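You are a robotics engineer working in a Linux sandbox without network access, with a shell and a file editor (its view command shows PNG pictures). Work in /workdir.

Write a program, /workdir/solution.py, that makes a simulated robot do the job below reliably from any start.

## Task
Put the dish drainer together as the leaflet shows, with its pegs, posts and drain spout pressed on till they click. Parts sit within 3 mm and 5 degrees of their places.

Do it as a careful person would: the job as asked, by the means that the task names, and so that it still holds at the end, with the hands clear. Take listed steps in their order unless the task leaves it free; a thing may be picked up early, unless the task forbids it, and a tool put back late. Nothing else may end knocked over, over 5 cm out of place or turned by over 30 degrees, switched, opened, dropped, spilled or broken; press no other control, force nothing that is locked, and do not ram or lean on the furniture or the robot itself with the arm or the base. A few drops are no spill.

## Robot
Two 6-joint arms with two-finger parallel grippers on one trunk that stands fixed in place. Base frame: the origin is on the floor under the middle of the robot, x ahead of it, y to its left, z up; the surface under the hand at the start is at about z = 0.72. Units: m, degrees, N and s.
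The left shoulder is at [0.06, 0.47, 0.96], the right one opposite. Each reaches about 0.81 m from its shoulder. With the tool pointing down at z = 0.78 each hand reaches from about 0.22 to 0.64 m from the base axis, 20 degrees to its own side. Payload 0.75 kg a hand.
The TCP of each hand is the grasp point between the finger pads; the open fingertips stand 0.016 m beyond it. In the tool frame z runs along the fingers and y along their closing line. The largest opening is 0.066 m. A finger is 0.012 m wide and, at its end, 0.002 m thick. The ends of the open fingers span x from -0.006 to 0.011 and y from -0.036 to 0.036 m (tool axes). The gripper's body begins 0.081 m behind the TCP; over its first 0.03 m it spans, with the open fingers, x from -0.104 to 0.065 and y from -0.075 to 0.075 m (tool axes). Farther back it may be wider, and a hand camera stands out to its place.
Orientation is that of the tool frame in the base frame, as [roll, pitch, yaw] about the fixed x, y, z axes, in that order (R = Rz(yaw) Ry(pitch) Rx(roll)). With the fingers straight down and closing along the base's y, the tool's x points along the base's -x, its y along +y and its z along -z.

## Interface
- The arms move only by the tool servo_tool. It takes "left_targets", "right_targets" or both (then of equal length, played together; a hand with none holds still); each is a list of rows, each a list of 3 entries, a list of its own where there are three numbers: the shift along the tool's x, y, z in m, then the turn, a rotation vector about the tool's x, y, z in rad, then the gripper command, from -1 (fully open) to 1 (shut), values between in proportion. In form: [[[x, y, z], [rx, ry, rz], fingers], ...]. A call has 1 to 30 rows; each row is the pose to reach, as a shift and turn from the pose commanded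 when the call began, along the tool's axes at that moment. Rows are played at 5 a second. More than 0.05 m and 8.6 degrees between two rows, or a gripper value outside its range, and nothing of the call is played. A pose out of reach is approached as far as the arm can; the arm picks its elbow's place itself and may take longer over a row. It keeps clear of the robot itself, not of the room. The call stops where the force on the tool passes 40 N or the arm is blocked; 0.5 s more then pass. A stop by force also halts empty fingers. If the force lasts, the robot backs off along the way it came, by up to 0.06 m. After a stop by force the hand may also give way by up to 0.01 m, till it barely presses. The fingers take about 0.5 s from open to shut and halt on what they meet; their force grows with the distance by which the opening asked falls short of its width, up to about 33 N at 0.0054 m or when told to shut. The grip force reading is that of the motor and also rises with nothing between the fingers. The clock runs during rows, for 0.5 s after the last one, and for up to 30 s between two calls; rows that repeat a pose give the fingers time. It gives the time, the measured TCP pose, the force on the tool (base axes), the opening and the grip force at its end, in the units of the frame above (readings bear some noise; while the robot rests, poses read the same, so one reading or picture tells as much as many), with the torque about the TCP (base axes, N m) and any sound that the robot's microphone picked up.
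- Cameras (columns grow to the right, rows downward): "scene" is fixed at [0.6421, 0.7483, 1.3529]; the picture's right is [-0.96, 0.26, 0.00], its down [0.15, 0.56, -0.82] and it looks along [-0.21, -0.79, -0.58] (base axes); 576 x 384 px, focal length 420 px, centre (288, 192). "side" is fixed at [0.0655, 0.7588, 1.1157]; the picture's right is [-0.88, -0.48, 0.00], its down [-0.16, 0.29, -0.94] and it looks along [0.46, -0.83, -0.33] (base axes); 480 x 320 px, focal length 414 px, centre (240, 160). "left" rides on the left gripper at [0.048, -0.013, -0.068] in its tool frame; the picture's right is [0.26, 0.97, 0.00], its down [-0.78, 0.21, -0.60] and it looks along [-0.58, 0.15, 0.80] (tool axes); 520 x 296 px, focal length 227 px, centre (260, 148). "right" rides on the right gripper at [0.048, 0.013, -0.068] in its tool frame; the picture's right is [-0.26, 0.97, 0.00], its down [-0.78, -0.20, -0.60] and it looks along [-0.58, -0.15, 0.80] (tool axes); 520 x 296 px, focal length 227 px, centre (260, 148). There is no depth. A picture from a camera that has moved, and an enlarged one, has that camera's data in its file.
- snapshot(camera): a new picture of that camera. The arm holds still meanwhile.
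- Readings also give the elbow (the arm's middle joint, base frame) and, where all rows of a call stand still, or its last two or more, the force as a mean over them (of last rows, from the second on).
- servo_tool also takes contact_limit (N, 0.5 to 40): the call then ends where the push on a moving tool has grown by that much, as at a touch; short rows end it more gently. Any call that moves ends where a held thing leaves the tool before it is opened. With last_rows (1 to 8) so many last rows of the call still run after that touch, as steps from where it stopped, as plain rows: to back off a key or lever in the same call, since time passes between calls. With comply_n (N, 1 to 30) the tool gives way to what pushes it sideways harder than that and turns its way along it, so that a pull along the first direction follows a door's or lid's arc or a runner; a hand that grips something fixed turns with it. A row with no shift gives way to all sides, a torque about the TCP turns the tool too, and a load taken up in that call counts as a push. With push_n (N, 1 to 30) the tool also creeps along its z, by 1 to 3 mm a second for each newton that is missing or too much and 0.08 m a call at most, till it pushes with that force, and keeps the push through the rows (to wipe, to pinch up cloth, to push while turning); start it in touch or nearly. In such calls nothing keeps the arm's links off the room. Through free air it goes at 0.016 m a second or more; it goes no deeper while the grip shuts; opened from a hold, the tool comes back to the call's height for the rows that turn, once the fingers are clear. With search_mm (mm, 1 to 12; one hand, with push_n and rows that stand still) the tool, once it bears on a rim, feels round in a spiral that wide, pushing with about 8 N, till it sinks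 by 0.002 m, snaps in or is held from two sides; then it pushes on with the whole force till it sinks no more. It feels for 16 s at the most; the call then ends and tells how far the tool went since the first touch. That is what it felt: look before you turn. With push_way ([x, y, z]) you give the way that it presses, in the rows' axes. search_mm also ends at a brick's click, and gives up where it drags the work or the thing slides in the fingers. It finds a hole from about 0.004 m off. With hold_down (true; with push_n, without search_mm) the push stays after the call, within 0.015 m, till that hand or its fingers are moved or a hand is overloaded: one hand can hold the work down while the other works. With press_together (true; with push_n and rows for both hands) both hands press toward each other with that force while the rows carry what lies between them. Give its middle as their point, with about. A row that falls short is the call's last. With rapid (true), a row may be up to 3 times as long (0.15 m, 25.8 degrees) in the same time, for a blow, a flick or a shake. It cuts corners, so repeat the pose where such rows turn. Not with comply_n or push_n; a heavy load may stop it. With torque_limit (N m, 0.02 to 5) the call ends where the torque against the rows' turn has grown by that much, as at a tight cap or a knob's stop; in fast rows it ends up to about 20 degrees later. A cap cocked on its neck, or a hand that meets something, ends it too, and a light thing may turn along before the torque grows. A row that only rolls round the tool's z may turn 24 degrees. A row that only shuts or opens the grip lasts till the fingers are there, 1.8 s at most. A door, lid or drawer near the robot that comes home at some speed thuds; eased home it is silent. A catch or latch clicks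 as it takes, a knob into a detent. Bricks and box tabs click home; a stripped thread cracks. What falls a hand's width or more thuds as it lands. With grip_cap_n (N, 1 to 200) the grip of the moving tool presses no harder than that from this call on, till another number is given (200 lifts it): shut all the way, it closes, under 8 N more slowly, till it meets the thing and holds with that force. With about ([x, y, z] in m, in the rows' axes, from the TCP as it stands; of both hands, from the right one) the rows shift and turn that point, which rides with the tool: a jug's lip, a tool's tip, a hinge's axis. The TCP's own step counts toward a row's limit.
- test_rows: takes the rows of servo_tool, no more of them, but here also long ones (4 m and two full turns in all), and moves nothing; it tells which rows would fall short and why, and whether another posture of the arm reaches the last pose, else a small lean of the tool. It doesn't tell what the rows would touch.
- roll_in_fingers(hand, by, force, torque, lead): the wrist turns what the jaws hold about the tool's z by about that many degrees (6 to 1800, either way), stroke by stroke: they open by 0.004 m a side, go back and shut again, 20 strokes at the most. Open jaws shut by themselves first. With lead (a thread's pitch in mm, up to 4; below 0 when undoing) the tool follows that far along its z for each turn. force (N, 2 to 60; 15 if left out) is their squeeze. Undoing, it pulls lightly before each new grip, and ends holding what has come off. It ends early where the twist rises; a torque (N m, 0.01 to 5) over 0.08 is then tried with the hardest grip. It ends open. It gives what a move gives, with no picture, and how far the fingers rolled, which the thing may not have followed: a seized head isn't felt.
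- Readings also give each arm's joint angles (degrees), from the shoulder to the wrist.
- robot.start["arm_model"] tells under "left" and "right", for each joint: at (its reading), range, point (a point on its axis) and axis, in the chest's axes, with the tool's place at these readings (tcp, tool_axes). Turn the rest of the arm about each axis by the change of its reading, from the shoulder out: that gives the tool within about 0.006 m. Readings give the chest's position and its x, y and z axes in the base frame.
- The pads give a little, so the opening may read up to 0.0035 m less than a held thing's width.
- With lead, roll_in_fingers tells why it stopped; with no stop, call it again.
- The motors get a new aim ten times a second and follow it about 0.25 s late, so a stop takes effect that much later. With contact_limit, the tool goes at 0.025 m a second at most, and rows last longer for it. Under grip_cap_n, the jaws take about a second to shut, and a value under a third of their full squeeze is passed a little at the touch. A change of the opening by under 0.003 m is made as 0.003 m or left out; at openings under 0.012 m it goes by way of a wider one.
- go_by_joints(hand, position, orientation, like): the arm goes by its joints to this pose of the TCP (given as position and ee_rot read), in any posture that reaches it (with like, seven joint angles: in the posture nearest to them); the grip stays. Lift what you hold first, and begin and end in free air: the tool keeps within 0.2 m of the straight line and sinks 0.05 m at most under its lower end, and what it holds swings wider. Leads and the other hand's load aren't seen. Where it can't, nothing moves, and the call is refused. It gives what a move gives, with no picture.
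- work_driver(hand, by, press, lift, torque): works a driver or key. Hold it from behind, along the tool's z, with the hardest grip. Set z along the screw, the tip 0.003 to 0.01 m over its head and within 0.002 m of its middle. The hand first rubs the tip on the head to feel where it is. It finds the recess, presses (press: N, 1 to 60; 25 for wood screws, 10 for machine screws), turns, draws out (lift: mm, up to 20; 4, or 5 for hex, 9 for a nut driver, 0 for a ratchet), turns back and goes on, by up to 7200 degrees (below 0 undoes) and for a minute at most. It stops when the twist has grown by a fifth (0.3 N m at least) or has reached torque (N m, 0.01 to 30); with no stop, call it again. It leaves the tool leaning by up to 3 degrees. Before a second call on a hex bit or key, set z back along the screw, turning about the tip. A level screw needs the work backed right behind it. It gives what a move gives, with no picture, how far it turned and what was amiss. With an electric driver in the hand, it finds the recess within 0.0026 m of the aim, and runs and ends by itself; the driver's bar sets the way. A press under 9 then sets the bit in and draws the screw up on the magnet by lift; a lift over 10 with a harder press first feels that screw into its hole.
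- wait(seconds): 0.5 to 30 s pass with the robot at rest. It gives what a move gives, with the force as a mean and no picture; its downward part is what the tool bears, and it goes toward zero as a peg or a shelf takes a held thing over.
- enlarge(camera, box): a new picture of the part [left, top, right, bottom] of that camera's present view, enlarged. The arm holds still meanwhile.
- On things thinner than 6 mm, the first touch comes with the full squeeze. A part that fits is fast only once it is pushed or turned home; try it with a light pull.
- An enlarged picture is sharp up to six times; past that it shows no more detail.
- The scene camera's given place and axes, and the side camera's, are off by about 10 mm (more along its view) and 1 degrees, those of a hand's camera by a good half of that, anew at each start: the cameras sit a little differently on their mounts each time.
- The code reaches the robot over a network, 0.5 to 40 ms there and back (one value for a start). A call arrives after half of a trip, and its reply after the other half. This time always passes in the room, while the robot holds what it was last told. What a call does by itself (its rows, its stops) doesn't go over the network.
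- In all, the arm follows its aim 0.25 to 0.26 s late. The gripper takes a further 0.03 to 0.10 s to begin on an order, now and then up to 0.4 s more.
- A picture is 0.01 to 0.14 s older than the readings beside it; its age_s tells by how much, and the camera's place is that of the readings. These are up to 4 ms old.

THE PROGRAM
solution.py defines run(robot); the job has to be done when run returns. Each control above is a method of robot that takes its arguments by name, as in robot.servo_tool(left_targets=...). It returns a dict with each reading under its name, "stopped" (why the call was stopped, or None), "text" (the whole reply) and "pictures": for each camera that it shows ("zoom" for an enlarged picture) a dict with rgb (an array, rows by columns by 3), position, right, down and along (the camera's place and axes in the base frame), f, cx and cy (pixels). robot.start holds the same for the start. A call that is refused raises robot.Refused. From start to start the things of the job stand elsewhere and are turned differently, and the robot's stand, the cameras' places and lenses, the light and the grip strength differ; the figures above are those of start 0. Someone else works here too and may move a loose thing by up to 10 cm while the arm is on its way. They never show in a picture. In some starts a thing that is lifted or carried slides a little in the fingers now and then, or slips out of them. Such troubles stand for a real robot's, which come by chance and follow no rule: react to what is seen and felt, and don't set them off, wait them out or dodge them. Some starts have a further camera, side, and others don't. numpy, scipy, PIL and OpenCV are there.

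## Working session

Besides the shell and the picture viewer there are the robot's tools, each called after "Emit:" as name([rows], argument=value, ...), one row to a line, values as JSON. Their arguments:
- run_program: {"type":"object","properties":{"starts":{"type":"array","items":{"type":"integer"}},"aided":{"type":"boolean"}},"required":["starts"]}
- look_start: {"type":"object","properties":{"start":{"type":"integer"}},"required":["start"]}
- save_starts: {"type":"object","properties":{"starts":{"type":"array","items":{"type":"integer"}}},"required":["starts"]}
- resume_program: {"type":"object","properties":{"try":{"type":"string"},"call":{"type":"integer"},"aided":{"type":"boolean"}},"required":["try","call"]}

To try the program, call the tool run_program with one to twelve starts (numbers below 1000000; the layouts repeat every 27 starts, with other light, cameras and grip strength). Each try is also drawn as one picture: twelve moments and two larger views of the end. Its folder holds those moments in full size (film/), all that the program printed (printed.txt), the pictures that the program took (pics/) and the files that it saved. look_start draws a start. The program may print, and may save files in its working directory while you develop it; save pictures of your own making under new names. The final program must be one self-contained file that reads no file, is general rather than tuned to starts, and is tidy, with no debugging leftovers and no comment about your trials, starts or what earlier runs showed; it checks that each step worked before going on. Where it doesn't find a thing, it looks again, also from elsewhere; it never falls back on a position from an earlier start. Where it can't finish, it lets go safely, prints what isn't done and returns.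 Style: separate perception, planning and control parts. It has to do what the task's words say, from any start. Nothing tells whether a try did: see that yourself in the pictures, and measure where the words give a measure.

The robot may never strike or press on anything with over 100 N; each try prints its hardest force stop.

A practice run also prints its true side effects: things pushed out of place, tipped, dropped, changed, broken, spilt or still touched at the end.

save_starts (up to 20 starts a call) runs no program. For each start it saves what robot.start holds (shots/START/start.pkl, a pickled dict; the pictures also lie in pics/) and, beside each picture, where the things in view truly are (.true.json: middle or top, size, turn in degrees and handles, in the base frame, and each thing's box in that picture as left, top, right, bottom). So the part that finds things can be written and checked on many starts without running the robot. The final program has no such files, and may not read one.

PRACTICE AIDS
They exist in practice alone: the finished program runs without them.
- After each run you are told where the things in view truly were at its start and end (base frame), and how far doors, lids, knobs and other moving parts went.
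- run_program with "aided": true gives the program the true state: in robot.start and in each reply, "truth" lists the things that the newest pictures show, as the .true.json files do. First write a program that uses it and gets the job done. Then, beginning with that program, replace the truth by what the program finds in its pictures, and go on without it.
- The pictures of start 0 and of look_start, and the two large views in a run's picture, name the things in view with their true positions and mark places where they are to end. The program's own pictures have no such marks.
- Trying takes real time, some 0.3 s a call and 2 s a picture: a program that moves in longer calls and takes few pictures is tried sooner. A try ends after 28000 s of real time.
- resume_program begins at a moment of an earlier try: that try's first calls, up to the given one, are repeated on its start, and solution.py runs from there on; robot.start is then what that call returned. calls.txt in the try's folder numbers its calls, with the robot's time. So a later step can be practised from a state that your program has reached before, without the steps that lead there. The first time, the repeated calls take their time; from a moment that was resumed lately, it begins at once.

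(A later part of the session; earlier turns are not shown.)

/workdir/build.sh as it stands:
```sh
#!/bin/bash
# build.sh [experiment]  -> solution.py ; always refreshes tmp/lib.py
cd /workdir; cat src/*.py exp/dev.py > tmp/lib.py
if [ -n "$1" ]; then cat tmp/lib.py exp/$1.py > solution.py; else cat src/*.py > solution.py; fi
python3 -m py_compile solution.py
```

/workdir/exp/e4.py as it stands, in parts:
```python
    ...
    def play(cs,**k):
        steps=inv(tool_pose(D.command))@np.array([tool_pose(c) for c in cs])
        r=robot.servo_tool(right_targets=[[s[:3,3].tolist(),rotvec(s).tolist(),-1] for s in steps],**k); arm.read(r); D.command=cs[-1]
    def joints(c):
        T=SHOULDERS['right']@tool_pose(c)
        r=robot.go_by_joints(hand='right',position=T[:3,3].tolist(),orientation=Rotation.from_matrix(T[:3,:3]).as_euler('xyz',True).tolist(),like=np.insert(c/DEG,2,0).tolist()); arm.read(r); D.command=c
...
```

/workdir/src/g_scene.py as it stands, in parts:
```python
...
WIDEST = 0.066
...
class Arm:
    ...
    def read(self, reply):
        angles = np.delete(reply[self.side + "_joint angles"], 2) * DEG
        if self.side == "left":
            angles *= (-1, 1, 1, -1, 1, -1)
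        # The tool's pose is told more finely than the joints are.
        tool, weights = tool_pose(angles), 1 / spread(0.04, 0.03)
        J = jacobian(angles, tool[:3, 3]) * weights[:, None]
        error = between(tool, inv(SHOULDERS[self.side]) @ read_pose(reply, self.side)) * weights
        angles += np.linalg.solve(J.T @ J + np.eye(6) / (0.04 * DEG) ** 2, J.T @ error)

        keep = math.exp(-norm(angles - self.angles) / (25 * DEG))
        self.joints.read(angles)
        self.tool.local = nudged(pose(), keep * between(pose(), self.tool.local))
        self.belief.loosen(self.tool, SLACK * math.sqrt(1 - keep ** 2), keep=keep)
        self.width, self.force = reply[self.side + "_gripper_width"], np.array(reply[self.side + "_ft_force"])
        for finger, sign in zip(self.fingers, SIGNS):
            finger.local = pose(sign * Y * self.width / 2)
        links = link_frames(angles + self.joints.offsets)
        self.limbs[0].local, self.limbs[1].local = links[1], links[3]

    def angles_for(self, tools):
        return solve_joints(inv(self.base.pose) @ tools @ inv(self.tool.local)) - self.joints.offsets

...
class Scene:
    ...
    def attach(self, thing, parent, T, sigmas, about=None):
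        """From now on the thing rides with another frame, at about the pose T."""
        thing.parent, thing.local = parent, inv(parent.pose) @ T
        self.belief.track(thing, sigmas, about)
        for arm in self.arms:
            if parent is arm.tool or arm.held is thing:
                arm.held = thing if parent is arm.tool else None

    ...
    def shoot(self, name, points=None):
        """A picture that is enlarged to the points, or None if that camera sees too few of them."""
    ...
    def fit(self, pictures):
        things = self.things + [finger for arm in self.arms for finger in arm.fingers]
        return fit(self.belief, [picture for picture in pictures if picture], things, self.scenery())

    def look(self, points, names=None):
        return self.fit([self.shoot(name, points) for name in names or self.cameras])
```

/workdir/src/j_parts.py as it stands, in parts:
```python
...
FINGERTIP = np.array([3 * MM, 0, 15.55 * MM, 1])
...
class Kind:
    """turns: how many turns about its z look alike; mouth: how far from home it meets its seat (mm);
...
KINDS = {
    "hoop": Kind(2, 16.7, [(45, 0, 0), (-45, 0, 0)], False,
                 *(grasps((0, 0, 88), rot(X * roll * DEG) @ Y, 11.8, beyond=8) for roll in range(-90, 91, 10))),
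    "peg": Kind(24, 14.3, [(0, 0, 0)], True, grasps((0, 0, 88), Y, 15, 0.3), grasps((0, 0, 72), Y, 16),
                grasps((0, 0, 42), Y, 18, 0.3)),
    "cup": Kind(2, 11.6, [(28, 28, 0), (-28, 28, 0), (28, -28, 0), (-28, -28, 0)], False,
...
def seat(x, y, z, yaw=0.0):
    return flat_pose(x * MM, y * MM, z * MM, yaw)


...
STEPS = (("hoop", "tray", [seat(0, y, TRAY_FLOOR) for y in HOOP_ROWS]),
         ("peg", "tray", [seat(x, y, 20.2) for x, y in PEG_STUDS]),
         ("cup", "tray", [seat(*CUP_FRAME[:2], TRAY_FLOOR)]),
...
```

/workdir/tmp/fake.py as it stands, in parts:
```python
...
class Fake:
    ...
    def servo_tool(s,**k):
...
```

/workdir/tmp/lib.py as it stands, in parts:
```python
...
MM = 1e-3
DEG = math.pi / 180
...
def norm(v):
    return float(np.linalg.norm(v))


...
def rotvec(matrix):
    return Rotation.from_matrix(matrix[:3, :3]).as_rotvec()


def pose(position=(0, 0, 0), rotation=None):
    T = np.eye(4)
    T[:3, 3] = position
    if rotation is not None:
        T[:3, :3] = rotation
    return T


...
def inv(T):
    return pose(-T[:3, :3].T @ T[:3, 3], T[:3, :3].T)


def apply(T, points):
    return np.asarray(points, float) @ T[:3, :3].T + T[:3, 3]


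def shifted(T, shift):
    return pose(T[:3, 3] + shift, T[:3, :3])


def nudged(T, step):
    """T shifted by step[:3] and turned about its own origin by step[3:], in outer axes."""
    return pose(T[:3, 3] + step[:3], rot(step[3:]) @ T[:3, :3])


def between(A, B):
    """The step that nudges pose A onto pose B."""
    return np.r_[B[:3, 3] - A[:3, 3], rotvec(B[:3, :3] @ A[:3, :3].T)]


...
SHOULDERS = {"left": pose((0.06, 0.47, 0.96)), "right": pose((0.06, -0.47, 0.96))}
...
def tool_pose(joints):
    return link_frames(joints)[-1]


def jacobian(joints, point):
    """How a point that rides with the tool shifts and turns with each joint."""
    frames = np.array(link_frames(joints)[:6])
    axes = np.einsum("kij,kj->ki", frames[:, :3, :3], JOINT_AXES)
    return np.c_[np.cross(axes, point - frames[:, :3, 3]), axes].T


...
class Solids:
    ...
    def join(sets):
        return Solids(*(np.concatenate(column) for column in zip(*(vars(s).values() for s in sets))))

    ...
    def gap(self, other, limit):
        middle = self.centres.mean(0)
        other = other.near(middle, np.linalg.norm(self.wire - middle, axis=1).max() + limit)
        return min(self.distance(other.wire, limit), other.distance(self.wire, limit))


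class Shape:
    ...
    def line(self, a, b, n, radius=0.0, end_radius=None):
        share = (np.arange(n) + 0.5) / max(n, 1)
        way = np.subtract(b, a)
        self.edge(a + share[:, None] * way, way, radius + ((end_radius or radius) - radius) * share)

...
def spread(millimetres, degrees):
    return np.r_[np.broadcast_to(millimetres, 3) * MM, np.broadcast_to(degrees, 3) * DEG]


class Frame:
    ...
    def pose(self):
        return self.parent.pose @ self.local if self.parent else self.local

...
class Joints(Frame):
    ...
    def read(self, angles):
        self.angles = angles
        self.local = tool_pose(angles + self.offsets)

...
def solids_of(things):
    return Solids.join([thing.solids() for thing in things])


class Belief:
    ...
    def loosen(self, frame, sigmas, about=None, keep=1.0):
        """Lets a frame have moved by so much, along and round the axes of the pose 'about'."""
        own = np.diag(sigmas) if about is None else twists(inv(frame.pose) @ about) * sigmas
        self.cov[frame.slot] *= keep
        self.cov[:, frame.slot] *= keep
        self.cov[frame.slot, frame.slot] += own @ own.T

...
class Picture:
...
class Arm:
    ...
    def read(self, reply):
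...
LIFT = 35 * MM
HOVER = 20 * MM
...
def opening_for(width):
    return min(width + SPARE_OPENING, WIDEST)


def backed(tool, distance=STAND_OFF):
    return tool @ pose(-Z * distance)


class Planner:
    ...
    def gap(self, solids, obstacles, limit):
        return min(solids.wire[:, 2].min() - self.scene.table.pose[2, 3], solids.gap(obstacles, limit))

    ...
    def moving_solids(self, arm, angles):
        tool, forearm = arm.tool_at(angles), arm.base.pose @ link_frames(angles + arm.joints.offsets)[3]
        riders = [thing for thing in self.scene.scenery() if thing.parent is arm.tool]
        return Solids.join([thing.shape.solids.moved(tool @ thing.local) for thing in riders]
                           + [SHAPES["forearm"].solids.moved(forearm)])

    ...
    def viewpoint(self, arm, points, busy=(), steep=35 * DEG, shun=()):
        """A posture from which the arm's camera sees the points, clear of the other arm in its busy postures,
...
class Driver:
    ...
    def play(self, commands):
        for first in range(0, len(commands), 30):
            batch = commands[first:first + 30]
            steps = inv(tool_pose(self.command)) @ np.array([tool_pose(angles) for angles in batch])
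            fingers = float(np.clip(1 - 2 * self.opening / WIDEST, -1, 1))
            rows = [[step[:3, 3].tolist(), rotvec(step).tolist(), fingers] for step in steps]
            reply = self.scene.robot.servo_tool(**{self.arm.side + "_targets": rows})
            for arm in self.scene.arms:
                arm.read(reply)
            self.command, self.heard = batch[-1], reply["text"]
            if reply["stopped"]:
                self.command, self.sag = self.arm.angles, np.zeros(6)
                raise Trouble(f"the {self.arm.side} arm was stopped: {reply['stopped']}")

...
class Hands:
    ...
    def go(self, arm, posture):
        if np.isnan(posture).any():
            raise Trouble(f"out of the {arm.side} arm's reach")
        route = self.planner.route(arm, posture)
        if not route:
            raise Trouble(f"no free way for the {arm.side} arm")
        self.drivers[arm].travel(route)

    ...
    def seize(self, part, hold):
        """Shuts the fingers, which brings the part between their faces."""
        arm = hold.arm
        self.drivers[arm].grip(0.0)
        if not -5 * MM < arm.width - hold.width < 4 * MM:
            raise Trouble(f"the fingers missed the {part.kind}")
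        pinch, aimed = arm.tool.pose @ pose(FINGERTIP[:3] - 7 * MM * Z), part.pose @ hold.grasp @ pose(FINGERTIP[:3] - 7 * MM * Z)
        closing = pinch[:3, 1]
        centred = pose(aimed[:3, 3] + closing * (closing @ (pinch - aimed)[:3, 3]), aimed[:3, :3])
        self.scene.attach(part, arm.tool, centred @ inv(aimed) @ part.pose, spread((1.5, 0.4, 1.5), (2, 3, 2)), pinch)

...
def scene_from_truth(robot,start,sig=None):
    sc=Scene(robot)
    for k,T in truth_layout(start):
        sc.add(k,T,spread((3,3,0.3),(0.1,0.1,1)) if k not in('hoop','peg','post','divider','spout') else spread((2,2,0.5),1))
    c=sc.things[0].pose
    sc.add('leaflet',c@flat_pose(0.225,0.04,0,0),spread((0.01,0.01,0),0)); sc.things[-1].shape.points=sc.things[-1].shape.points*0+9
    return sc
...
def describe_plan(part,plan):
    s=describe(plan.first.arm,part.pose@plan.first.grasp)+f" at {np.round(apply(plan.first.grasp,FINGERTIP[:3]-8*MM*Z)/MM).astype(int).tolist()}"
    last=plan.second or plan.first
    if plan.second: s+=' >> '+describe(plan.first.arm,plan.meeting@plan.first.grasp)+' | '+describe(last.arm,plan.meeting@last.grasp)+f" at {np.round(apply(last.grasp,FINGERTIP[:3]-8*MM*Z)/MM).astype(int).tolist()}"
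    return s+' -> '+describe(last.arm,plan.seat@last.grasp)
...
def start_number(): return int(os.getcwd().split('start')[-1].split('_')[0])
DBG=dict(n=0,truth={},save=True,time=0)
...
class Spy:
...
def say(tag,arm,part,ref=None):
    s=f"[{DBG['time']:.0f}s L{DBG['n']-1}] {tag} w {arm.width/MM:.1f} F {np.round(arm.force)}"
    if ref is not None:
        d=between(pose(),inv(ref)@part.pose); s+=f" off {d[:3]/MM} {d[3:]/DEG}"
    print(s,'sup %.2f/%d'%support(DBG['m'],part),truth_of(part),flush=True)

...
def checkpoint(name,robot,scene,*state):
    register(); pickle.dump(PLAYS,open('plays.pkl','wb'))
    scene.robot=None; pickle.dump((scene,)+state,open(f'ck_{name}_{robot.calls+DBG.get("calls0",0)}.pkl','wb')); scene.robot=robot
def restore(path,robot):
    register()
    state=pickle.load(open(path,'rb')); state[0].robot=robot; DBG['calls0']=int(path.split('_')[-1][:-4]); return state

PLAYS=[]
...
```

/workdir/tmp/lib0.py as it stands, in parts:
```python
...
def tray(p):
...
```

Emit:
run_program(starts=[9], aided=true)

```text
start 9: the program ran to its end; ended at 203 s after 184 calls; force stops 0; side effects: none; picture: runs/015_start9/film.png
truly, at the start (base frame, m): plate hoop middle [0.49, 0.33, 0.775], turned -90.0 degrees; plate hoop middle [0.49, 0.298, 0.775], turned -90.0 degrees; plate hoop middle [0.49, 0.266, 0.775], turned -90.0 degrees; plate hoop middle [0.49, 0.234, 0.775], turned -90.0 degrees; cutlery cup middle [0.294, 0.292, 0.757], turned 2.0 degrees; orange divider middle [0.35, 0.33, 0.774], turned -90.0 degrees; side rail middle [0.283, 0.01, 0.726], turned -87.0 degrees; side rail middle [0.582, 0.061, 0.726], turned -92.0 degrees; yellow tumbler peg middle [0.484, -0.268, 0.778], turned -90.0 degrees; yellow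 tumbler peg middle [0.484, -0.32, 0.778], turned -90.0 degrees; yellow tumbler peg middle [0.484, -0.372, 0.778], turned -90.0 degrees; white corner post middle [0.536, -0.242, 0.772], turned -90.0 degrees; white corner post middle [0.536, -0.294, 0.772], turned -90.0 degrees; white corner post middle [0.536, -0.346, 0.772], turned -90.0 degrees; white corner post middle [0.536, -0.398, 0.772], turned -90.0 degrees; grey drain spout middle [0.711, -0.333, 0.73], turned -164.0 degrees
truly, at the end (base frame, m): plate hoop middle [0.49, 0.33, 0.775], turned -90.0 degrees; plate hoop middle [0.49, 0.298, 0.775], turned -90.0 degrees; plate hoop middle [0.49, 0.266, 0.775], turned -90.0 degrees; plate hoop middle [0.49, 0.234, 0.775], turned -90.0 degrees; cutlery cup middle [0.294, 0.292, 0.757], turned 2.0 degrees; orange divider middle [0.35, 0.33, 0.774], turned -90.0 degrees; side rail middle [0.283, 0.01, 0.726], turned -87.0 degrees; side rail middle [0.582, 0.061, 0.726], turned -92.0 degrees; yellow tumbler peg middle [0.484, -0.268, 0.778], turned -90.0 degrees; yellow tumbler peg middle [0.484, -0.32, 0.778], turned -90.0 degrees; yellow tumbler peg middle [0.484, -0.372, 0.778], turned -90.0 degrees; white corner post middle [0.536, -0.242, 0.772], turned -90.0 degrees; white corner post middle [0.536, -0.294, 0.772], turned -90.0 degrees; white corner post middle [0.536, -0.346, 0.772], turned -90.0 degrees; white corner post middle [0.536, -0.398, 0.772], turned -90.0 degrees; grey drain spout middle [0.711, -0.333, 0.73], turned -164.0 degrees
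AB [ 0.03  0.94 -0.28] [0.26 0.27 0.38] 0.7s 0.4s [0.71 0.92 0.92 1.17 1.01 0.97 1.11 1.15 1.02 1.02 1.19 0.55 0.27 1.16 0.61 1.16 0.48 1.12 1.27 0.96]
spin1 [ 0.21  1.   -0.23] [0.19 0.28 0.25] 0.9s 0.5s 
spin3 [ 0.18  1.07 -0.51] [0.16 0.2  0.17] 1.5s 0.7s 
waist3 [ 0.12  0.95 -0.38] [0.19 0.19 0.16] 1.5s 0.7s 
shoulder [ 0.18  1.03 -0.47] [0.16 0.27 0.21] 0.9s 0.5s 
ramp [ 0.18  1.32 -0.52] [0.17 0.26 0.22] 1.5s 0.8s 
contact [ 0.19  1.21 -0.5 ] [0.23 0.24 0.28] 0.8s 0.5s 
rapid [ 0.29  1.03 -0.51] [0.18 0.27 0.31] 0.7s 0.4s 
joints [ 0.26  0.11 -0.1 ] [0.23 0.21 0.28] 0.7s 0.5s [ 0.48 -0.22  0.    0.12  0.27 -0.07 -0.24 -0.02  0.27  0.48  0.18  0.28  0.3  -0.07  0.2  -0.09  0.07 -0.08  0.28  0.02]
```

```bash
cd /workdir; python3 - <<'EOF'
s=open('exp/e4.py').read()
s=s[:s.index("    V=dict(")]+'''
    for j,a in ((1,0.0),(1,0.003),(1,0.02),(1,0.05),(1,0.1),(1,0.25),(0,0.05),(0,0.12),(0,0.4),(5,0.2),(5,1.5),(2,0.15)):
        e=[]
        for k in range(20):
            play([D.command+E[j]*a*(1 if k<10 else -1)]); e.append((arm.angles-D.command)/DEG)
        e=np.array(e); print(j,a,np.diff(e,axis=0)[:,3:].std(0),np.round(100*np.diff(e[:,4])).astype(int).tolist())
'''
open('exp/e4.py','w').write(s)
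EOF
./build.sh e4
```

```text
(no output)
```

Emit:
run_program(starts=[9], aided=true)

```text
start 9: the program ran to its end; ended at 186 s after 244 calls; force stops 0; side effects: none; picture: runs/016_start9/film.png
truly, at the start (base frame, m): plate hoop middle [0.49, 0.33, 0.775], turned -90.0 degrees; plate hoop middle [0.49, 0.298, 0.775], turned -90.0 degrees; plate hoop middle [0.49, 0.266, 0.775], turned -90.0 degrees; plate hoop middle [0.49, 0.234, 0.775], turned -90.0 degrees; cutlery cup middle [0.294, 0.292, 0.757], turned 2.0 degrees; orange divider middle [0.35, 0.33, 0.774], turned -90.0 degrees; side rail middle [0.283, 0.01, 0.726], turned -87.0 degrees; side rail middle [0.582, 0.061, 0.726], turned -92.0 degrees; yellow tumbler peg middle [0.484, -0.268, 0.778], turned -90.0 degrees; yellow tumbler peg middle [0.484, -0.32, 0.778], turned -90.0 degrees; yellow tumbler peg middle [0.484, -0.372, 0.778], turned -90.0 degrees; white corner post middle [0.536, -0.242, 0.772], turned -90.0 degrees; white corner post middle [0.536, -0.294, 0.772], turned -90.0 degrees; white corner post middle [0.536, -0.346, 0.772], turned -90.0 degrees; white corner post middle [0.536, -0.398, 0.772], turned -90.0 degrees; grey drain spout middle [0.711, -0.333, 0.73], turned -164.0 degrees
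truly, at the end (base frame, m): plate hoop middle [0.49, 0.33, 0.775], turned -90.0 degrees; plate hoop middle [0.49, 0.298, 0.775], turned -90.0 degrees; plate hoop middle [0.49, 0.266, 0.775], turned -90.0 degrees; plate hoop middle [0.49, 0.234, 0.775], turned -90.0 degrees; cutlery cup middle [0.294, 0.292, 0.757], turned 2.0 degrees; orange divider middle [0.35, 0.33, 0.774], turned -90.0 degrees; side rail middle [0.283, 0.01, 0.726], turned -87.0 degrees; side rail middle [0.582, 0.061, 0.726], turned -92.0 degrees; yellow tumbler peg middle [0.484, -0.268, 0.778], turned -90.0 degrees; yellow tumbler peg middle [0.484, -0.32, 0.778], turned -90.0 degrees; yellow tumbler peg middle [0.484, -0.372, 0.778], turned -90.0 degrees; white corner post middle [0.536, -0.242, 0.772], turned -90.0 degrees; white corner post middle [0.536, -0.294, 0.772], turned -90.0 degrees; white corner post middle [0.536, -0.346, 0.772], turned -90.0 degrees; white corner post middle [0.536, -0.398, 0.772], turned -90.0 degrees; grey drain spout middle [0.711, -0.333, 0.73], turned -164.0 degrees
1 0.0 [0.01 0.02 0.01] [3, -4, 0, 0, 1, 1, 0, 0, 1, 3, 0, 0, -2, -1, 1, -1, 3, 1, -1]
1 0.003 [0.   0.02 0.01] [0, -1, -1, 0, 0, 0, -1, 0, 4, -1, 1, -1, 0, 2, -1, 0, -2, 5, -1]
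1 0.02 [0.03 0.09 0.02] [0, -5, -1, -1, 1, -1, -1, 3, 0, -2, -22, 1, 0, 1, 0, 1, -1, 29, 12]
1 0.05 [0.04 0.13 0.02] [-2, -28, -1, -27, -1, 2, -22, -9, -9, -1, 2, -4, 24, 1, 15, 4, -1, 7, 8]
1 0.1 [0.07 0.24 0.06] [-18, -9, 21, 2, -33, -31, 15, 18, -12, 1, 12, 7, 30, 39, 3, -20, 11, 35, -57]
1 0.25 [0.17 0.24 0.06] [2, -17, 32, -11, 5, -16, 15, -10, -11, 51, -33, 22, 0, -8, 2, -9, 6, 25, -63]
0 0.05 [0.05 0.08 0.03] [6, 6, -3, 23, -4, -4, -4, 1, 3, -5, -2, 0, 7, -5, 0, 0, 4, -3, -22]
0 0.12 [0.17 0.18 0.08] [11, 1, 3, -39, 18, 16, -2, 8, 0, 0, 2, -6, -49, 2, 13, -24, 4, -12, 21]
0 0.4 [0.21 0.32 0.15] [3, 39, -19, -11, 27, -43, 29, -43, 21, -14, 19, 13, 28, -68, 21, 36, -26, 25, -54]
5 0.2 [0.12 0.31 0.27] [-18, 0, -26, -1, 0, 0, 73, -7, -22, 0, 1, 17, 0, -36, -13, -4, 61, 1, -79]
5 1.5 [0.11 0.24 0.32] [41, 22, -26, -23, 23, 37, -25, -41, 23, 23, 16, 0, -3, -16, 14, -7, -25, 22, -22]
2 0.15 [0.15 0.22 0.07] [-32, 3, 60, -8, 18, -28, 11, -4, -12, -3, 10, 27, -10, -2, 32, 18, -29, 2, 15]
```

```bash
cd /workdir
python3 - <<'EOF'
import pickle
s=pickle.load(open('shots/0/start.pkl','rb')); m=s['arm_model']['right']; print(m.keys() if isinstance(m,dict) else type(m)); print(str(m)[:900])
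EOF
```

```text
dict_keys(['at', 'range', 'point', 'axis', 'slides', 'tcp', 'tool_axes'])
{'at': [27.57, 9.77, 0.0, 86.01, -0.03, 85.5, 27.29], 'range': [[-175.0, 175.0], [-104.0, 70.0], [0.0, 0.0], [2.0, 178.0], [-175.0, 175.0], [-105.0, 126.0], [-175.0, 175.0]], 'point': [[0.06, -0.47, -0.048], [0.06, -0.47, 0.0], [0.06, -0.47, 0.0], [0.1572, -0.4193, 0.2855], [0.3335, -0.3272, 0.2654], [0.4217, -0.2812, 0.2553], [0.4197, -0.2823, 0.1506]], 'axis': [[0.0, 0.0, 1.0], [-0.4628, 0.8865, 0.0], [0.0, 0.0, 0.0], [-0.4628, 0.8865, 0.0], [0.882, 0.4604, -0.1007], [-0.4628, 0.8865, -0.0005], [-0.0196, -0.0107, -0.9998]], 'slides': [False, False, False, False, False, False, False], 'tcp': [0.4179, -0.2833, 0.0556], 'tool_axes': [[-0.9998, -0.0039, 0.0188], [-0.0041, 0.9999, -0.0107], [-0.0188, -0.0107, -0.9998]]}
```

```bash
cd /workdir; cat > src/m_control.py <<'EOF'
# =============================================================================
# Control, 1: driving an arm whose joints sag and stick.
# =============================================================================

class Trouble(Exception):
    """A step did not work."""


FRICTION = np.array([0.26, 0.68, 0.33, 0.08, 0.08, 0.18]) * DEG
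STIFFNESS = np.array([100, 280, 220, 40, 100, 20])
JOINT_ENDS = np.array([[-174, -103, 12, -174, 2, -174], [174, 69.7, 177, 174, 125, 174]]) * DEG


class Driver:
    """Moves one arm. A joint stays put while its command leads it by 'sag', give or take 'band'."""

    def __init__(self, scene, arm):
        self.scene, self.arm = scene, arm
        self.command, self.anchored = arm.angles, False
        self.sag, self.band = np.zeros(6), FRICTION
        self.opening = WIDEST
        self.heard = ""

    def note(self, reply):
        for arm in self.scene.arms:
            arm.read(reply)
        self.heard += " ".join(re.findall("heard.*", reply["text"]))

    def anchor(self):
        """Rows count from the pose last commanded, so this commands a known one."""
        tool = SHOULDERS[self.arm.side] @ tool_pose(self.arm.angles + self.sag)
        self.command, self.anchored = self.arm.angles + self.sag, True
        self.note(self.scene.robot.go_by_joints(
            hand=self.arm.side, position=tool[:3, 3].tolist(), like=self.arm.joint_readings,
            orientation=Rotation.from_matrix(tool[:3, :3]).as_euler("xyz", True).tolist()))

    def play(self, commands):
        commands = [angles for a, b in zip([self.command] + list(commands), commands)
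                    for angles in np.linspace(a, b, int(np.abs(b - a) @ (1.3, 1.3, 1, 0.6, 0.7, 0.6) / (5 * DEG)) + 2)[1:]]
        for first in range(0, len(commands), 30):
            batch = commands[first:first + 30]
            steps = inv(tool_pose(self.command)) @ np.array([tool_pose(angles) for angles in batch])
            fingers = float(np.clip(1 - 2 * self.opening / WIDEST, -1, 1))
            rows = [[step[:3, 3].tolist(), rotvec(step).tolist(), fingers] for step in steps]
            reply = self.scene.robot.servo_tool(**{self.arm.side + "_targets": rows})
            self.note(reply)
            self.command = batch[-1]
            if reply["stopped"]:
                self.command, self.anchored = self.arm.angles, False
                raise Trouble(f"the {self.arm.side} arm was stopped: {reply['stopped']}")

    def follow(self, path, learning, load=0.0):
        """Leads the joints along a path. In free air, where they end teaches their sag and band."""
        path = np.vstack([self.arm.angles, path])
        if np.isnan(path).any():
            raise Trouble(f"out of the {self.arm.side} arm's reach")
        ways = np.tanh(np.diff(path, axis=0) / (0.06 * DEG))
        commands = np.clip(path[1:] + self.sag + self.band * ways + load, *JOINT_ENDS)
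        self.play(commands)
        expected = path[0]
        for command in commands - self.sag:
            expected = np.clip(expected, command - self.band, command + self.band)
        lag = expected - self.arm.angles
        way = np.tanh((expected + self.arm.angles - 2 * path[-2]) / (0.1 * DEG))
        self.sag = self.sag + learning * lag
        self.band = np.clip(self.band + min(learning, 0.12) * lag * way, 0.6 * FRICTION, 1.5 * FRICTION)

    def travel(self, corners):
        """Goes smoothly through a list of postures."""
        corners = np.vstack([self.arm.angles, corners])
        marks = np.r_[0, np.cumsum(np.linalg.norm(np.diff(corners, axis=0) / (3, 3, 4, 5.5, 5.5, 6.5), axis=1) / DEG)]
        count = int(marks[-1] * 1.25 + 3.5)
        paces = np.cumsum(np.minimum(np.minimum(np.arange(count) + 1, count - np.arange(count) - 0.5), 3))
        self.follow(np.array([np.interp(paces / paces[-1] * marks[-1], marks, column) for column in corners.T]).T, 0.7)
        if not self.anchored:
            self.anchor()

    def slide(self, goal, pace=10 * MM, learning=0.4):
        """Moves the tool along a straight line."""
        start = self.arm.tool.pose
        step = between(start, goal)
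        count = int(max(norm(step[:3]) / pace, norm(step[3:]) / (3 * DEG))) + 1
        shares = np.r_[(np.arange(count) + 0.7) / count, 1]
        self.follow(self.arm.angles_for(np.array([nudged(start, step * share) for share in shares])), learning)

    def steer(self, goal, learning=0.3):
        self.follow(self.arm.angles_for(goal), learning)

    def bear(self, goal, force, point):
        """Holds a pose while pushing at a point with a force."""
        levers = jacobian(self.arm.angles + self.arm.joints.offsets, apply(inv(self.arm.base.pose), point))[:3]
        self.follow(self.arm.angles_for(goal), 0, force @ levers / STIFFNESS)

    def miss(self, goal, points=None):
        """How far points that ride with the tool are from where the goal would have them."""
        points = np.zeros((1, 3)) if points is None else apply(inv(self.arm.tool.pose), points)
        return np.linalg.norm(apply(goal, points) - apply(self.arm.tool.pose, points), axis=1).max()

    def settle(self, goal, tolerance, points=None, tries=8):
        for _ in range(tries):
            if self.miss(goal, points) < tolerance:
                return
            self.steer(goal)

    def creep(self, goal, pace):
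        """Moves along a straight line in steps, each of which makes up for the errors of the last."""
        start = self.arm.tool.pose
        step = between(start, goal)
        count = int(norm(step[:3]) / pace) + 1
        for k in range(count):
            self.steer(nudged(start, step * (k + 1) / count), 0.2)

    def grip(self, opening):
        self.opening = min(opening, WIDEST)
        self.play([self.arm.angles + self.sag] * 3)


EOF
python3 - <<'EOF'
s=open('src/m_control.py').read()
a=s.index("        commands = [angles for a, b in zip([self.command]"); b=s.index("        for first in range(0, len(commands), 30)")
s=s[:a]+'''        def in_rows(a, b):
            step = between(tool_pose(a), tool_pose(b))
            return np.linspace(a, b, int(max(norm(step[:3]) / (45 * MM), norm(step[3:]) / (8 * DEG))) + 2)[1:]

        commands = np.vstack([in_rows(a, b) for a, b in zip([self.command, *commands], commands)])
'''+s[b:]
open('src/m_control.py','w').write(s)
s=open('src/g_scene.py').read()
s=s.replace('''        angles = np.delete(reply[self.side + "_joint angles"], 2) * DEG
''','''        self.joint_readings = list(reply[self.side + "_joint angles"])
        angles = np.delete(self.joint_readings, 2) * DEG
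''')
open('src/g_scene.py','w').write(s)
s=open('src/j_parts.py').read()
s=s.replace("seat(x, y, 20.2)","seat(x, y, 21)").replace('Kind(24, 14.3,','Kind(24, 13.8,')
open('src/j_parts.py','w').write(s)
EOF
cat > src/n_skill.py <<'EOF'
# =============================================================================
# Control, 2: taking a part, passing it on and setting it into its seat.
# =============================================================================

PINCH = pose(FINGERTIP[:3] - 7 * MM * Z)
PLAY_IN_HAND = spread((0.5, 0.1, 0.5), (1, 1.5, 1))


class Hands:
    def __init__(self, scene, planner):
        self.scene, self.planner = scene, planner
        self.drivers = {arm: Driver(scene, arm) for arm in scene.arms}
        for driver in self.drivers.values():
            driver.anchor()

    def holder(self, part):
        return next(arm for arm in self.scene.arms if arm.held is part)

    def go(self, arm, posture):
        if np.isnan(posture).any():
            raise Trouble(f"out of the {arm.side} arm's reach")
        route, other = self.planner.route(arm, posture), self.scene.other(arm)
        if not route and not other.held:
            self.drivers[other].travel(self.planner.route(other, self.planner.rest(other)) or [other.angles])
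            route = self.planner.route(arm, posture)
        if not route:
            raise Trouble(f"no free way for the {arm.side} arm")
        self.drivers[arm].travel(route)

    def rest(self, arm):
        if norm(arm.angles - self.planner.rest(arm)) > 10 * DEG:
            self.go(arm, self.planner.rest(arm))

    def make_room(self, arm, tool):
        other = self.scene.other(arm)
        hand = self.planner.moving_solids(arm, arm.angles_for(tool))
        if not other.held and hand.gap(solids_of(other.body), 0.08) < 0.08:
            self.rest(other)

    def watch(self, arm, points, busy=(), **wishes):
        posture = self.planner.viewpoint(arm, points, busy, **wishes)
        if posture is None:
            self.rest(arm)
        else:
            self.go(arm, posture)

    def review(self, part, points=None, names=None):
        """Looks how the part sits in the hand now."""
        arm = self.holder(part)
        self.scene.belief.loosen(part, PLAY_IN_HAND, arm.tool.pose @ PINCH)
        self.scene.look(apply(part.pose, part.shape.points) if points is None else points, names)

    def seize(self, part, hold):
        """Shuts the fingers, which brings the part between their faces."""
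        arm = hold.arm
        self.drivers[arm].grip(0.0)
        if not -5 * MM < arm.width - hold.width < 4 * MM:
            raise Trouble(f"the fingers missed the {part.kind}")
        pinch, aimed = arm.tool.pose @ PINCH, part.pose @ hold.grasp @ PINCH
        closing = pinch[:3, 1]
        centred = shifted(part.pose, closing * (closing @ (pinch - aimed)[:3, 3]))
        self.scene.attach(part, arm.tool, centred, spread((1.5, 0.4, 1.5), (2, 3, 2)), pinch)

    def take(self, part, hold):
        arm, driver = hold.arm, self.drivers[hold.arm]
        self.make_room(arm, part.pose @ hold.grasp)
        driver.opening = opening_for(hold.width)
        self.go(arm, arm.angles_for(backed(part.pose @ hold.grasp)))
        self.scene.look(apply(part.pose, part.shape.points))
        driver.slide(backed(part.pose @ hold.grasp, 20 * MM))
        driver.settle(backed(part.pose @ hold.grasp, 20 * MM), 2 * MM, tries=3)
        self.scene.look(apply(part.pose, part.shape.points), [arm.side])
        driver.slide(part.pose @ hold.grasp, 7 * MM)
        driver.settle(part.pose @ hold.grasp, 1.2 * MM, tries=5)
        self.seize(part, hold)

    def lift(self, part):
        arm = self.holder(part)
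        self.drivers[arm].creep(shifted(arm.tool.pose, Z * 20 * MM), 6 * MM)
        self.drivers[arm].slide(shifted(arm.tool.pose, Z * (LIFT - 20 * MM)))
        self.review(part)

    def hand_over(self, part, plan):
        giver = plan.first.arm
        tool = plan.meeting @ inv(part.local)
        self.make_room(giver, tool)
        self.go(giver, giver.angles_for(tool))
        self.review(part)
        self.take(part, plan.second)
        self.drivers[giver].grip(opening_for(plan.first.width))
        self.drivers[giver].slide(backed(giver.tool.pose, 50 * MM))
        self.review(part)

    def put(self, part, base, seat):
        Fitting(self, part, base, seat).run()


class Fitting:
    """Setting one held part into its seat."""

    def __init__(self, hands, part, base, seat):
        self.hands, self.scene, self.part, self.base, self.seat = hands, hands.scene, part, base, seat
        self.kind, self.arm = KINDS[part.kind], hands.holder(part)
        self.driver = hands.drivers[self.arm]

    def home(self, height=0.0):
        return self.base.pose @ self.seat @ pose(Z * height)

    def goal(self, height):
        return self.home(height) @ inv(self.part.local)

    def offsets(self):
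        return apply(inv(self.home()) @ self.part.pose, self.kind.tips) - self.kind.tips

    def height(self):
        return self.offsets()[:, 2].mean()

    def astray(self):
        return np.linalg.norm(self.offsets()[:, :2], axis=1).max()

    def mouth_points(self):
        return np.vstack([apply(self.home(self.kind.mouth + height * MM), self.kind.tips) for height in (-10, 0, 20)])

    def approach(self):
        arm, mouth = self.arm, self.kind.mouth
        postures = [arm.angles_for(tool) for tool in (self.goal(mouth + HOVER), self.goal(0), self.goal(mouth))]
        self.hands.watch(self.scene.other(arm), self.mouth_points(), postures)
        self.hands.go(arm, postures[0])
        self.hands.review(self.part, np.r_[apply(self.part.pose, self.part.shape.points), self.mouth_points()])
        self.driver.slide(self.goal(mouth + 6 * MM))

    def enter(self):
        """Pecks at the mouth: the arm's aim scatters by more than the part's play."""
        mouth, aim = self.kind.mouth, np.zeros(3)
        for _ in range(15):
            self.hands.review(self.part, self.mouth_points())
            for height in (4, 3, 2.5, 2, 2):
                if self.astray() < 0.9 * MM and mouth + 0.5 * MM < self.height() < mouth + 4.5 * MM:
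                    break
                self.driver.steer(self.goal(mouth + height * MM))
                say("aim", self.arm, self.part, self.home())
            for depth in (1, 3, 6):
                self.driver.steer(shifted(self.goal(mouth - depth * MM), aim), 0)
                say("peck", self.arm, self.part, self.home())
                if self.height() < mouth - 2.5 * MM or self.astray() > 1.6 * MM:
                    break
            self.hands.review(self.part, self.mouth_points())
            say("seen", self.arm, self.part, self.home())
            if self.offsets()[:, 2].max() < mouth - 1.5 * MM:
                return
            self.driver.steer(self.goal(mouth + 3 * MM))
        raise Trouble(f"the {self.part.kind} doesn't go in")

    def push(self, force, ahead=0.0):
        self.driver.bear(self.goal(self.height() - ahead), -force * self.home()[:3, 2], self.part.pose[:3, 3])

    def sink(self):
        force = 0
        while force < 6 and self.height() > 0.4 * MM:
            before = self.height()
            self.push(force, min(before, max(3 * MM, before / 6)))
            force = force + 2 if self.height() > before - 0.5 * MM else max(force - 1, 0)
            say(f"sink {force}", self.arm, self.part, self.home())
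        self.hands.review(self.part)
        say("sunk", self.arm, self.part, self.home())

    def press(self):
        for force in range(9, 40, 4):
            if "snap" in self.driver.heard:
                break
            self.push(force)
            self.hands.review(self.part, names=[arm.side for arm in self.scene.arms])
            say(f"press {force}", self.arm, self.part, self.home())

    def release(self):
        self.push(0)
        say("relaxed", self.arm, self.part, self.home())
        width = self.arm.width
        self.driver.grip(width + 5.5 * MM)
        self.scene.attach(self.part, self.base, self.part.pose, spread(1, 2))
        self.driver.grip(opening_for(width))
        self.driver.slide(backed(self.arm.tool.pose))
        self.scene.look(apply(self.part.pose, self.part.shape.points))
        say("RELEASED", self.arm, self.part, self.home())

    def run(self):
        self.driver.heard = ""
        self.approach()
        self.enter()
        self.sink()
        if self.kind.clicks:
            self.press()
        self.release()


EOF
cat > exp/e5.py <<'EOF'
def survey(robot):
    sc=scene_from_truth(robot,start_number()); P=Planner(sc)
    sc.fit([Picture(s,sc.cameras[n]) for n,s in sc.shots.items()])
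    H=Hands(sc,P); tray=sc.things[0]; L,R=sc.arms
    for arm in sc.arms:
        lines=[]
        for steep in (60,40):
            H.watch(arm,apply(tray.pose,tray.shape.points[::20]),steep=steep*DEG,shun=lines)
            lines.append(arm.camera.pose[:3,2])
            m=sc.fit([sc.shoot(arm.side),sc.shoot('scene',apply(tray.pose,tray.shape.points))])
        H.rest(arm)
    return sc,H,[],0
def run(robot):
    robot=Spy(robot); DBG['truth']=robot.start['truth']
    sc,H,done,first=restore(RESUME,robot) if RESUME else survey(robot); P=H.planner
    try:
      for n,(kind,base,s) in enumerate((k,b,s) for k,b,seats in STEPS for s in seats):
        if n<first or n not in ONLY: continue
        checkpoint(f'{n}{kind}',robot,sc,H,done,n)
        base=[t for t in sc.things if t.kind==base][0]; home=base.pose@s
        part=min((t for t in sc.things if t.kind==kind and t not in done),key=lambda t:norm((t.pose-home)[:3,3]*(3,1,1)))
        plan=P.plan(part,home); print('=====',n,kind,plan and describe_plan(part,plan))
        if not plan: continue
        local=inv(base.pose)@plan.seat; p0=part.pose
        H.take(part,plan.first); H.lift(part); say('LIFTED',plan.first.arm,part,p0)
        if plan.second: H.hand_over(part,plan); say('PASSED',plan.second.arm,part,plan.meeting)
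        H.put(part,base,local); done.append(part)
    finally: pickle.dump(PLAYS,open('plays.pkl','wb')); print('\n'*3000)
RESUME=None
ONLY=range(4,16)
EOF
./build.sh e5
```

```text
(no output)
```

Emit:
run_program(starts=[9,1], aided=true)

```text
start 9: the program crashed; ended at 220 s after 258 calls; force stops 0; side effects: none; picture: runs/017_start9/film.png
truly, at the start (base frame, m): plate hoop middle [0.49, 0.33, 0.775], turned -90.0 degrees; plate hoop middle [0.49, 0.298, 0.775], turned -90.0 degrees; plate hoop middle [0.49, 0.266, 0.775], turned -90.0 degrees; plate hoop middle [0.49, 0.234, 0.775], turned -90.0 degrees; cutlery cup middle [0.294, 0.292, 0.757], turned 2.0 degrees; orange divider middle [0.35, 0.33, 0.774], turned -90.0 degrees; side rail middle [0.283, 0.01, 0.726], turned -87.0 degrees; side rail middle [0.582, 0.061, 0.726], turned -92.0 degrees; yellow tumbler peg middle [0.484, -0.268, 0.778], turned -90.0 degrees; yellow tumbler peg middle [0.484, -0.32, 0.778], turned -90.0 degrees; yellow tumbler peg middle [0.484, -0.372, 0.778], turned -90.0 degrees; white corner post middle [0.536, -0.242, 0.772], turned -90.0 degrees; white corner post middle [0.536, -0.294, 0.772], turned -90.0 degrees; white corner post middle [0.536, -0.346, 0.772], turned -90.0 degrees; white corner post middle [0.536, -0.398, 0.772], turned -90.0 degrees; grey drain spout middle [0.711, -0.333, 0.73], turned -164.0 degrees
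truly, at the end (base frame, m): plate hoop middle [0.49, 0.33, 0.775], turned -90.0 degrees; plate hoop middle [0.49, 0.298, 0.775], turned -90.0 degrees; plate hoop middle [0.49, 0.266, 0.775], turned -90.0 degrees; plate hoop middle [0.49, 0.234, 0.775], turned -90.0 degrees; cutlery cup middle [0.294, 0.292, 0.757], turned 2.0 degrees; orange divider middle [0.35, 0.33, 0.774], turned -90.0 degrees; side rail middle [0.283, 0.01, 0.726], turned -87.0 degrees; side rail middle [0.582, 0.061, 0.726], turned -92.0 degrees; yellow tumbler peg middle [0.48, -0.034, 0.791], turned 30.0 degrees; yellow tumbler peg middle [0.4, -0.034, 0.791], turned -90.0 degrees; yellow tumbler peg middle [0.4, -0.108, 0.791], turned -90.0 degrees; white corner post middle [0.536, -0.242, 0.772], turned -90.0 degrees; white corner post middle [0.536, -0.294, 0.772], turned -90.0 degrees; white corner post middle [0.536, -0.346, 0.772], turned -90.0 degrees; white corner post middle [0.536, -0.398, 0.772], turned -90.0 degrees; grey drain spout middle [0.711, -0.333, 0.73], turned -164.0 degrees

























































































































































































































































































































































































































































































































































































































































































































































































































































































































































































































































































































































































































































































































































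









































































































































































































































































































































































































































































































































































Traceback (most recent call last):
  File "solution.py", line 1603, in run
    H.take(part,plan.first); H.lift(part); say('LIFTED',plan.first.arm,part,p0)
    ~~~~~~^^^^^^^^^^^^^^^^^
  File "solution.py", line 1357, in take
    self.seize(part, hold)
    ~~~~~~~~~~^^^^^^^^^^^^
  File "solution.py", line 1340, in seize
    raise Trouble(f"the fingers missed the {part.kind}")
<run_path>.Trouble: the fingers missed the cup

start 1: the program crashed; ended at 591 s after 581 calls; force stops 1, the hardest at 40 N; side effects: dd pan is still touched; dd post0 is still touched; dd peg1 is still touched; picture: runs/017_start1/film.png
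truly, at the start (base frame, m): plate hoop middle [0.44, 0.43, 0.775], turned -90.0 degrees; plate hoop middle [0.44, 0.398, 0.775], turned -90.0 degrees; plate hoop middle [0.44, 0.366, 0.775], turned -90.0 degrees; plate hoop middle [0.44, 0.334, 0.775], turned -90.0 degrees; cutlery cup middle [0.443, 0.529, 0.757], turned -126.0 degrees; orange divider middle [0.3, 0.43, 0.774], turned -90.0 degrees; side rail middle [0.245, 0.116, 0.726], turned -90.0 degrees; side rail middle [0.528, -0.068, 0.726], turned 91.0 degrees; yellow tumbler peg middle [0.434, -0.168, 0.778], turned -90.0 degrees; yellow tumbler peg middle [0.434, -0.22, 0.778], turned -90.0 degrees; yellow tumbler peg middle [0.434, -0.272, 0.778], turned -90.0 degrees; white corner post middle [0.486, -0.142, 0.772], turned -90.0 degrees; white corner post middle [0.486, -0.194, 0.772], turned -90.0 degrees; white corner post middle [0.486, -0.246, 0.772], turned -90.0 degrees; white corner post middle [0.486, -0.298, 0.772], turned -90.0 degrees; grey drain spout middle [0.593, -0.156, 0.73], turned 37.0 degrees
truly, at the end (base frame, m): plate hoop middle [0.44, 0.43, 0.775], turned -90.0 degrees; plate hoop middle [0.44, 0.398, 0.775], turned -90.0 degrees; plate hoop middle [0.44, 0.366, 0.775], turned -90.0 degrees; plate hoop middle [0.44, 0.334, 0.775], turned -90.0 degrees; cutlery cup middle [0.425, 0.052, 0.773], turned -93.0 degrees; orange divider middle [0.426, 0.053, 0.786], turned 87.0 degrees; side rail middle [0.245, 0.116, 0.726], turned -90.0 degrees; side rail middle [0.528, -0.068, 0.726], turned 91.0 degrees; yellow tumbler peg middle [0.437, 0.126, 0.791], turned 160.0 degrees; yellow tumbler peg middle [0.356, 0.129, 0.791], turned -19.0 degrees; yellow tumbler peg middle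 [0.351, 0.059, 0.791], turned -93.0 degrees; white corner post middle [0.475, 0.251, 0.784], turned 118.0 degrees; white corner post middle [0.486, -0.194, 0.772], turned -90.0 degrees; white corner post middle [0.486, -0.246, 0.772], turned -90.0 degrees; white corner post middle [0.486, -0.298, 0.772], turned -90.0 degrees; grey drain spout middle [0.341, -0.022, 0.743], turned -3.0 degrees

























































































































































































































































































































































































































































































































































































































































































































































































































































































































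Traceback (most recent call last):
  File "solution.py", line 1605, in run
    H.put(part,base,local); done.append(part)
    ~~~~~^^^^^^^^^^^^^^^^^
  File "solution.py", line 1377, in put
    Fitting(self, part, base, seat).run()
    ~~~~~~~~~~~~~~~~~~~~~~~~~~~~~~~~~~~^^
  File "solution.py", line 1474, in run
    self.press()
    ~~~~~~~~~~^^
  File "solution.py", line 1453, in press
    self.push(force)
    ~~~~~~~~~^^^^^^^
  File "solution.py", line 1437, in push
    self.driver.bear(self.goal(self.height() - ahead), -force * self.home()[:3, 2], self.part.pose[:3, 3])
    ~~~~~~~~~~~~~~~~^^^^^^^^^^^^^^^^^^^^^^^^^^^^^^^^^^^^^^^^^^^^^^^^^^^^^^^^^^^^^^^^^^^^^^^^^^^^^^^^^^^^^^
  File "solution.py", line 1257, in bear
    self.follow(self.arm.angles_for(goal), 0, force @ levers / STIFFNESS)
    ~~~~~~~~~~~^^^^^^^^^^^^^^^^^^^^^^^^^^^^^^^^^^^^^^^^^^^^^^^^^^^^^^^^^^
  File "solution.py", line 1224, in follow
    self.play(commands)
    ~~~~~~~~~^^^^^^^^^^
  File "solution.py", line 1576, in _play
    try: _play0(self,commands)
         ~~~~~~^^^^^^^^^^^^^^^
  File "solution.py", line 1215, in play
    raise Trouble(f"the {self.arm.side} arm was stopped: {reply['stopped']}")
<run_path>.Trouble: the left arm was stopped: stopped in row 1 (left hand): the force on the tool passed its limit at 40 N (the readings are from after the stop); the commanded pose is now the measured one
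```

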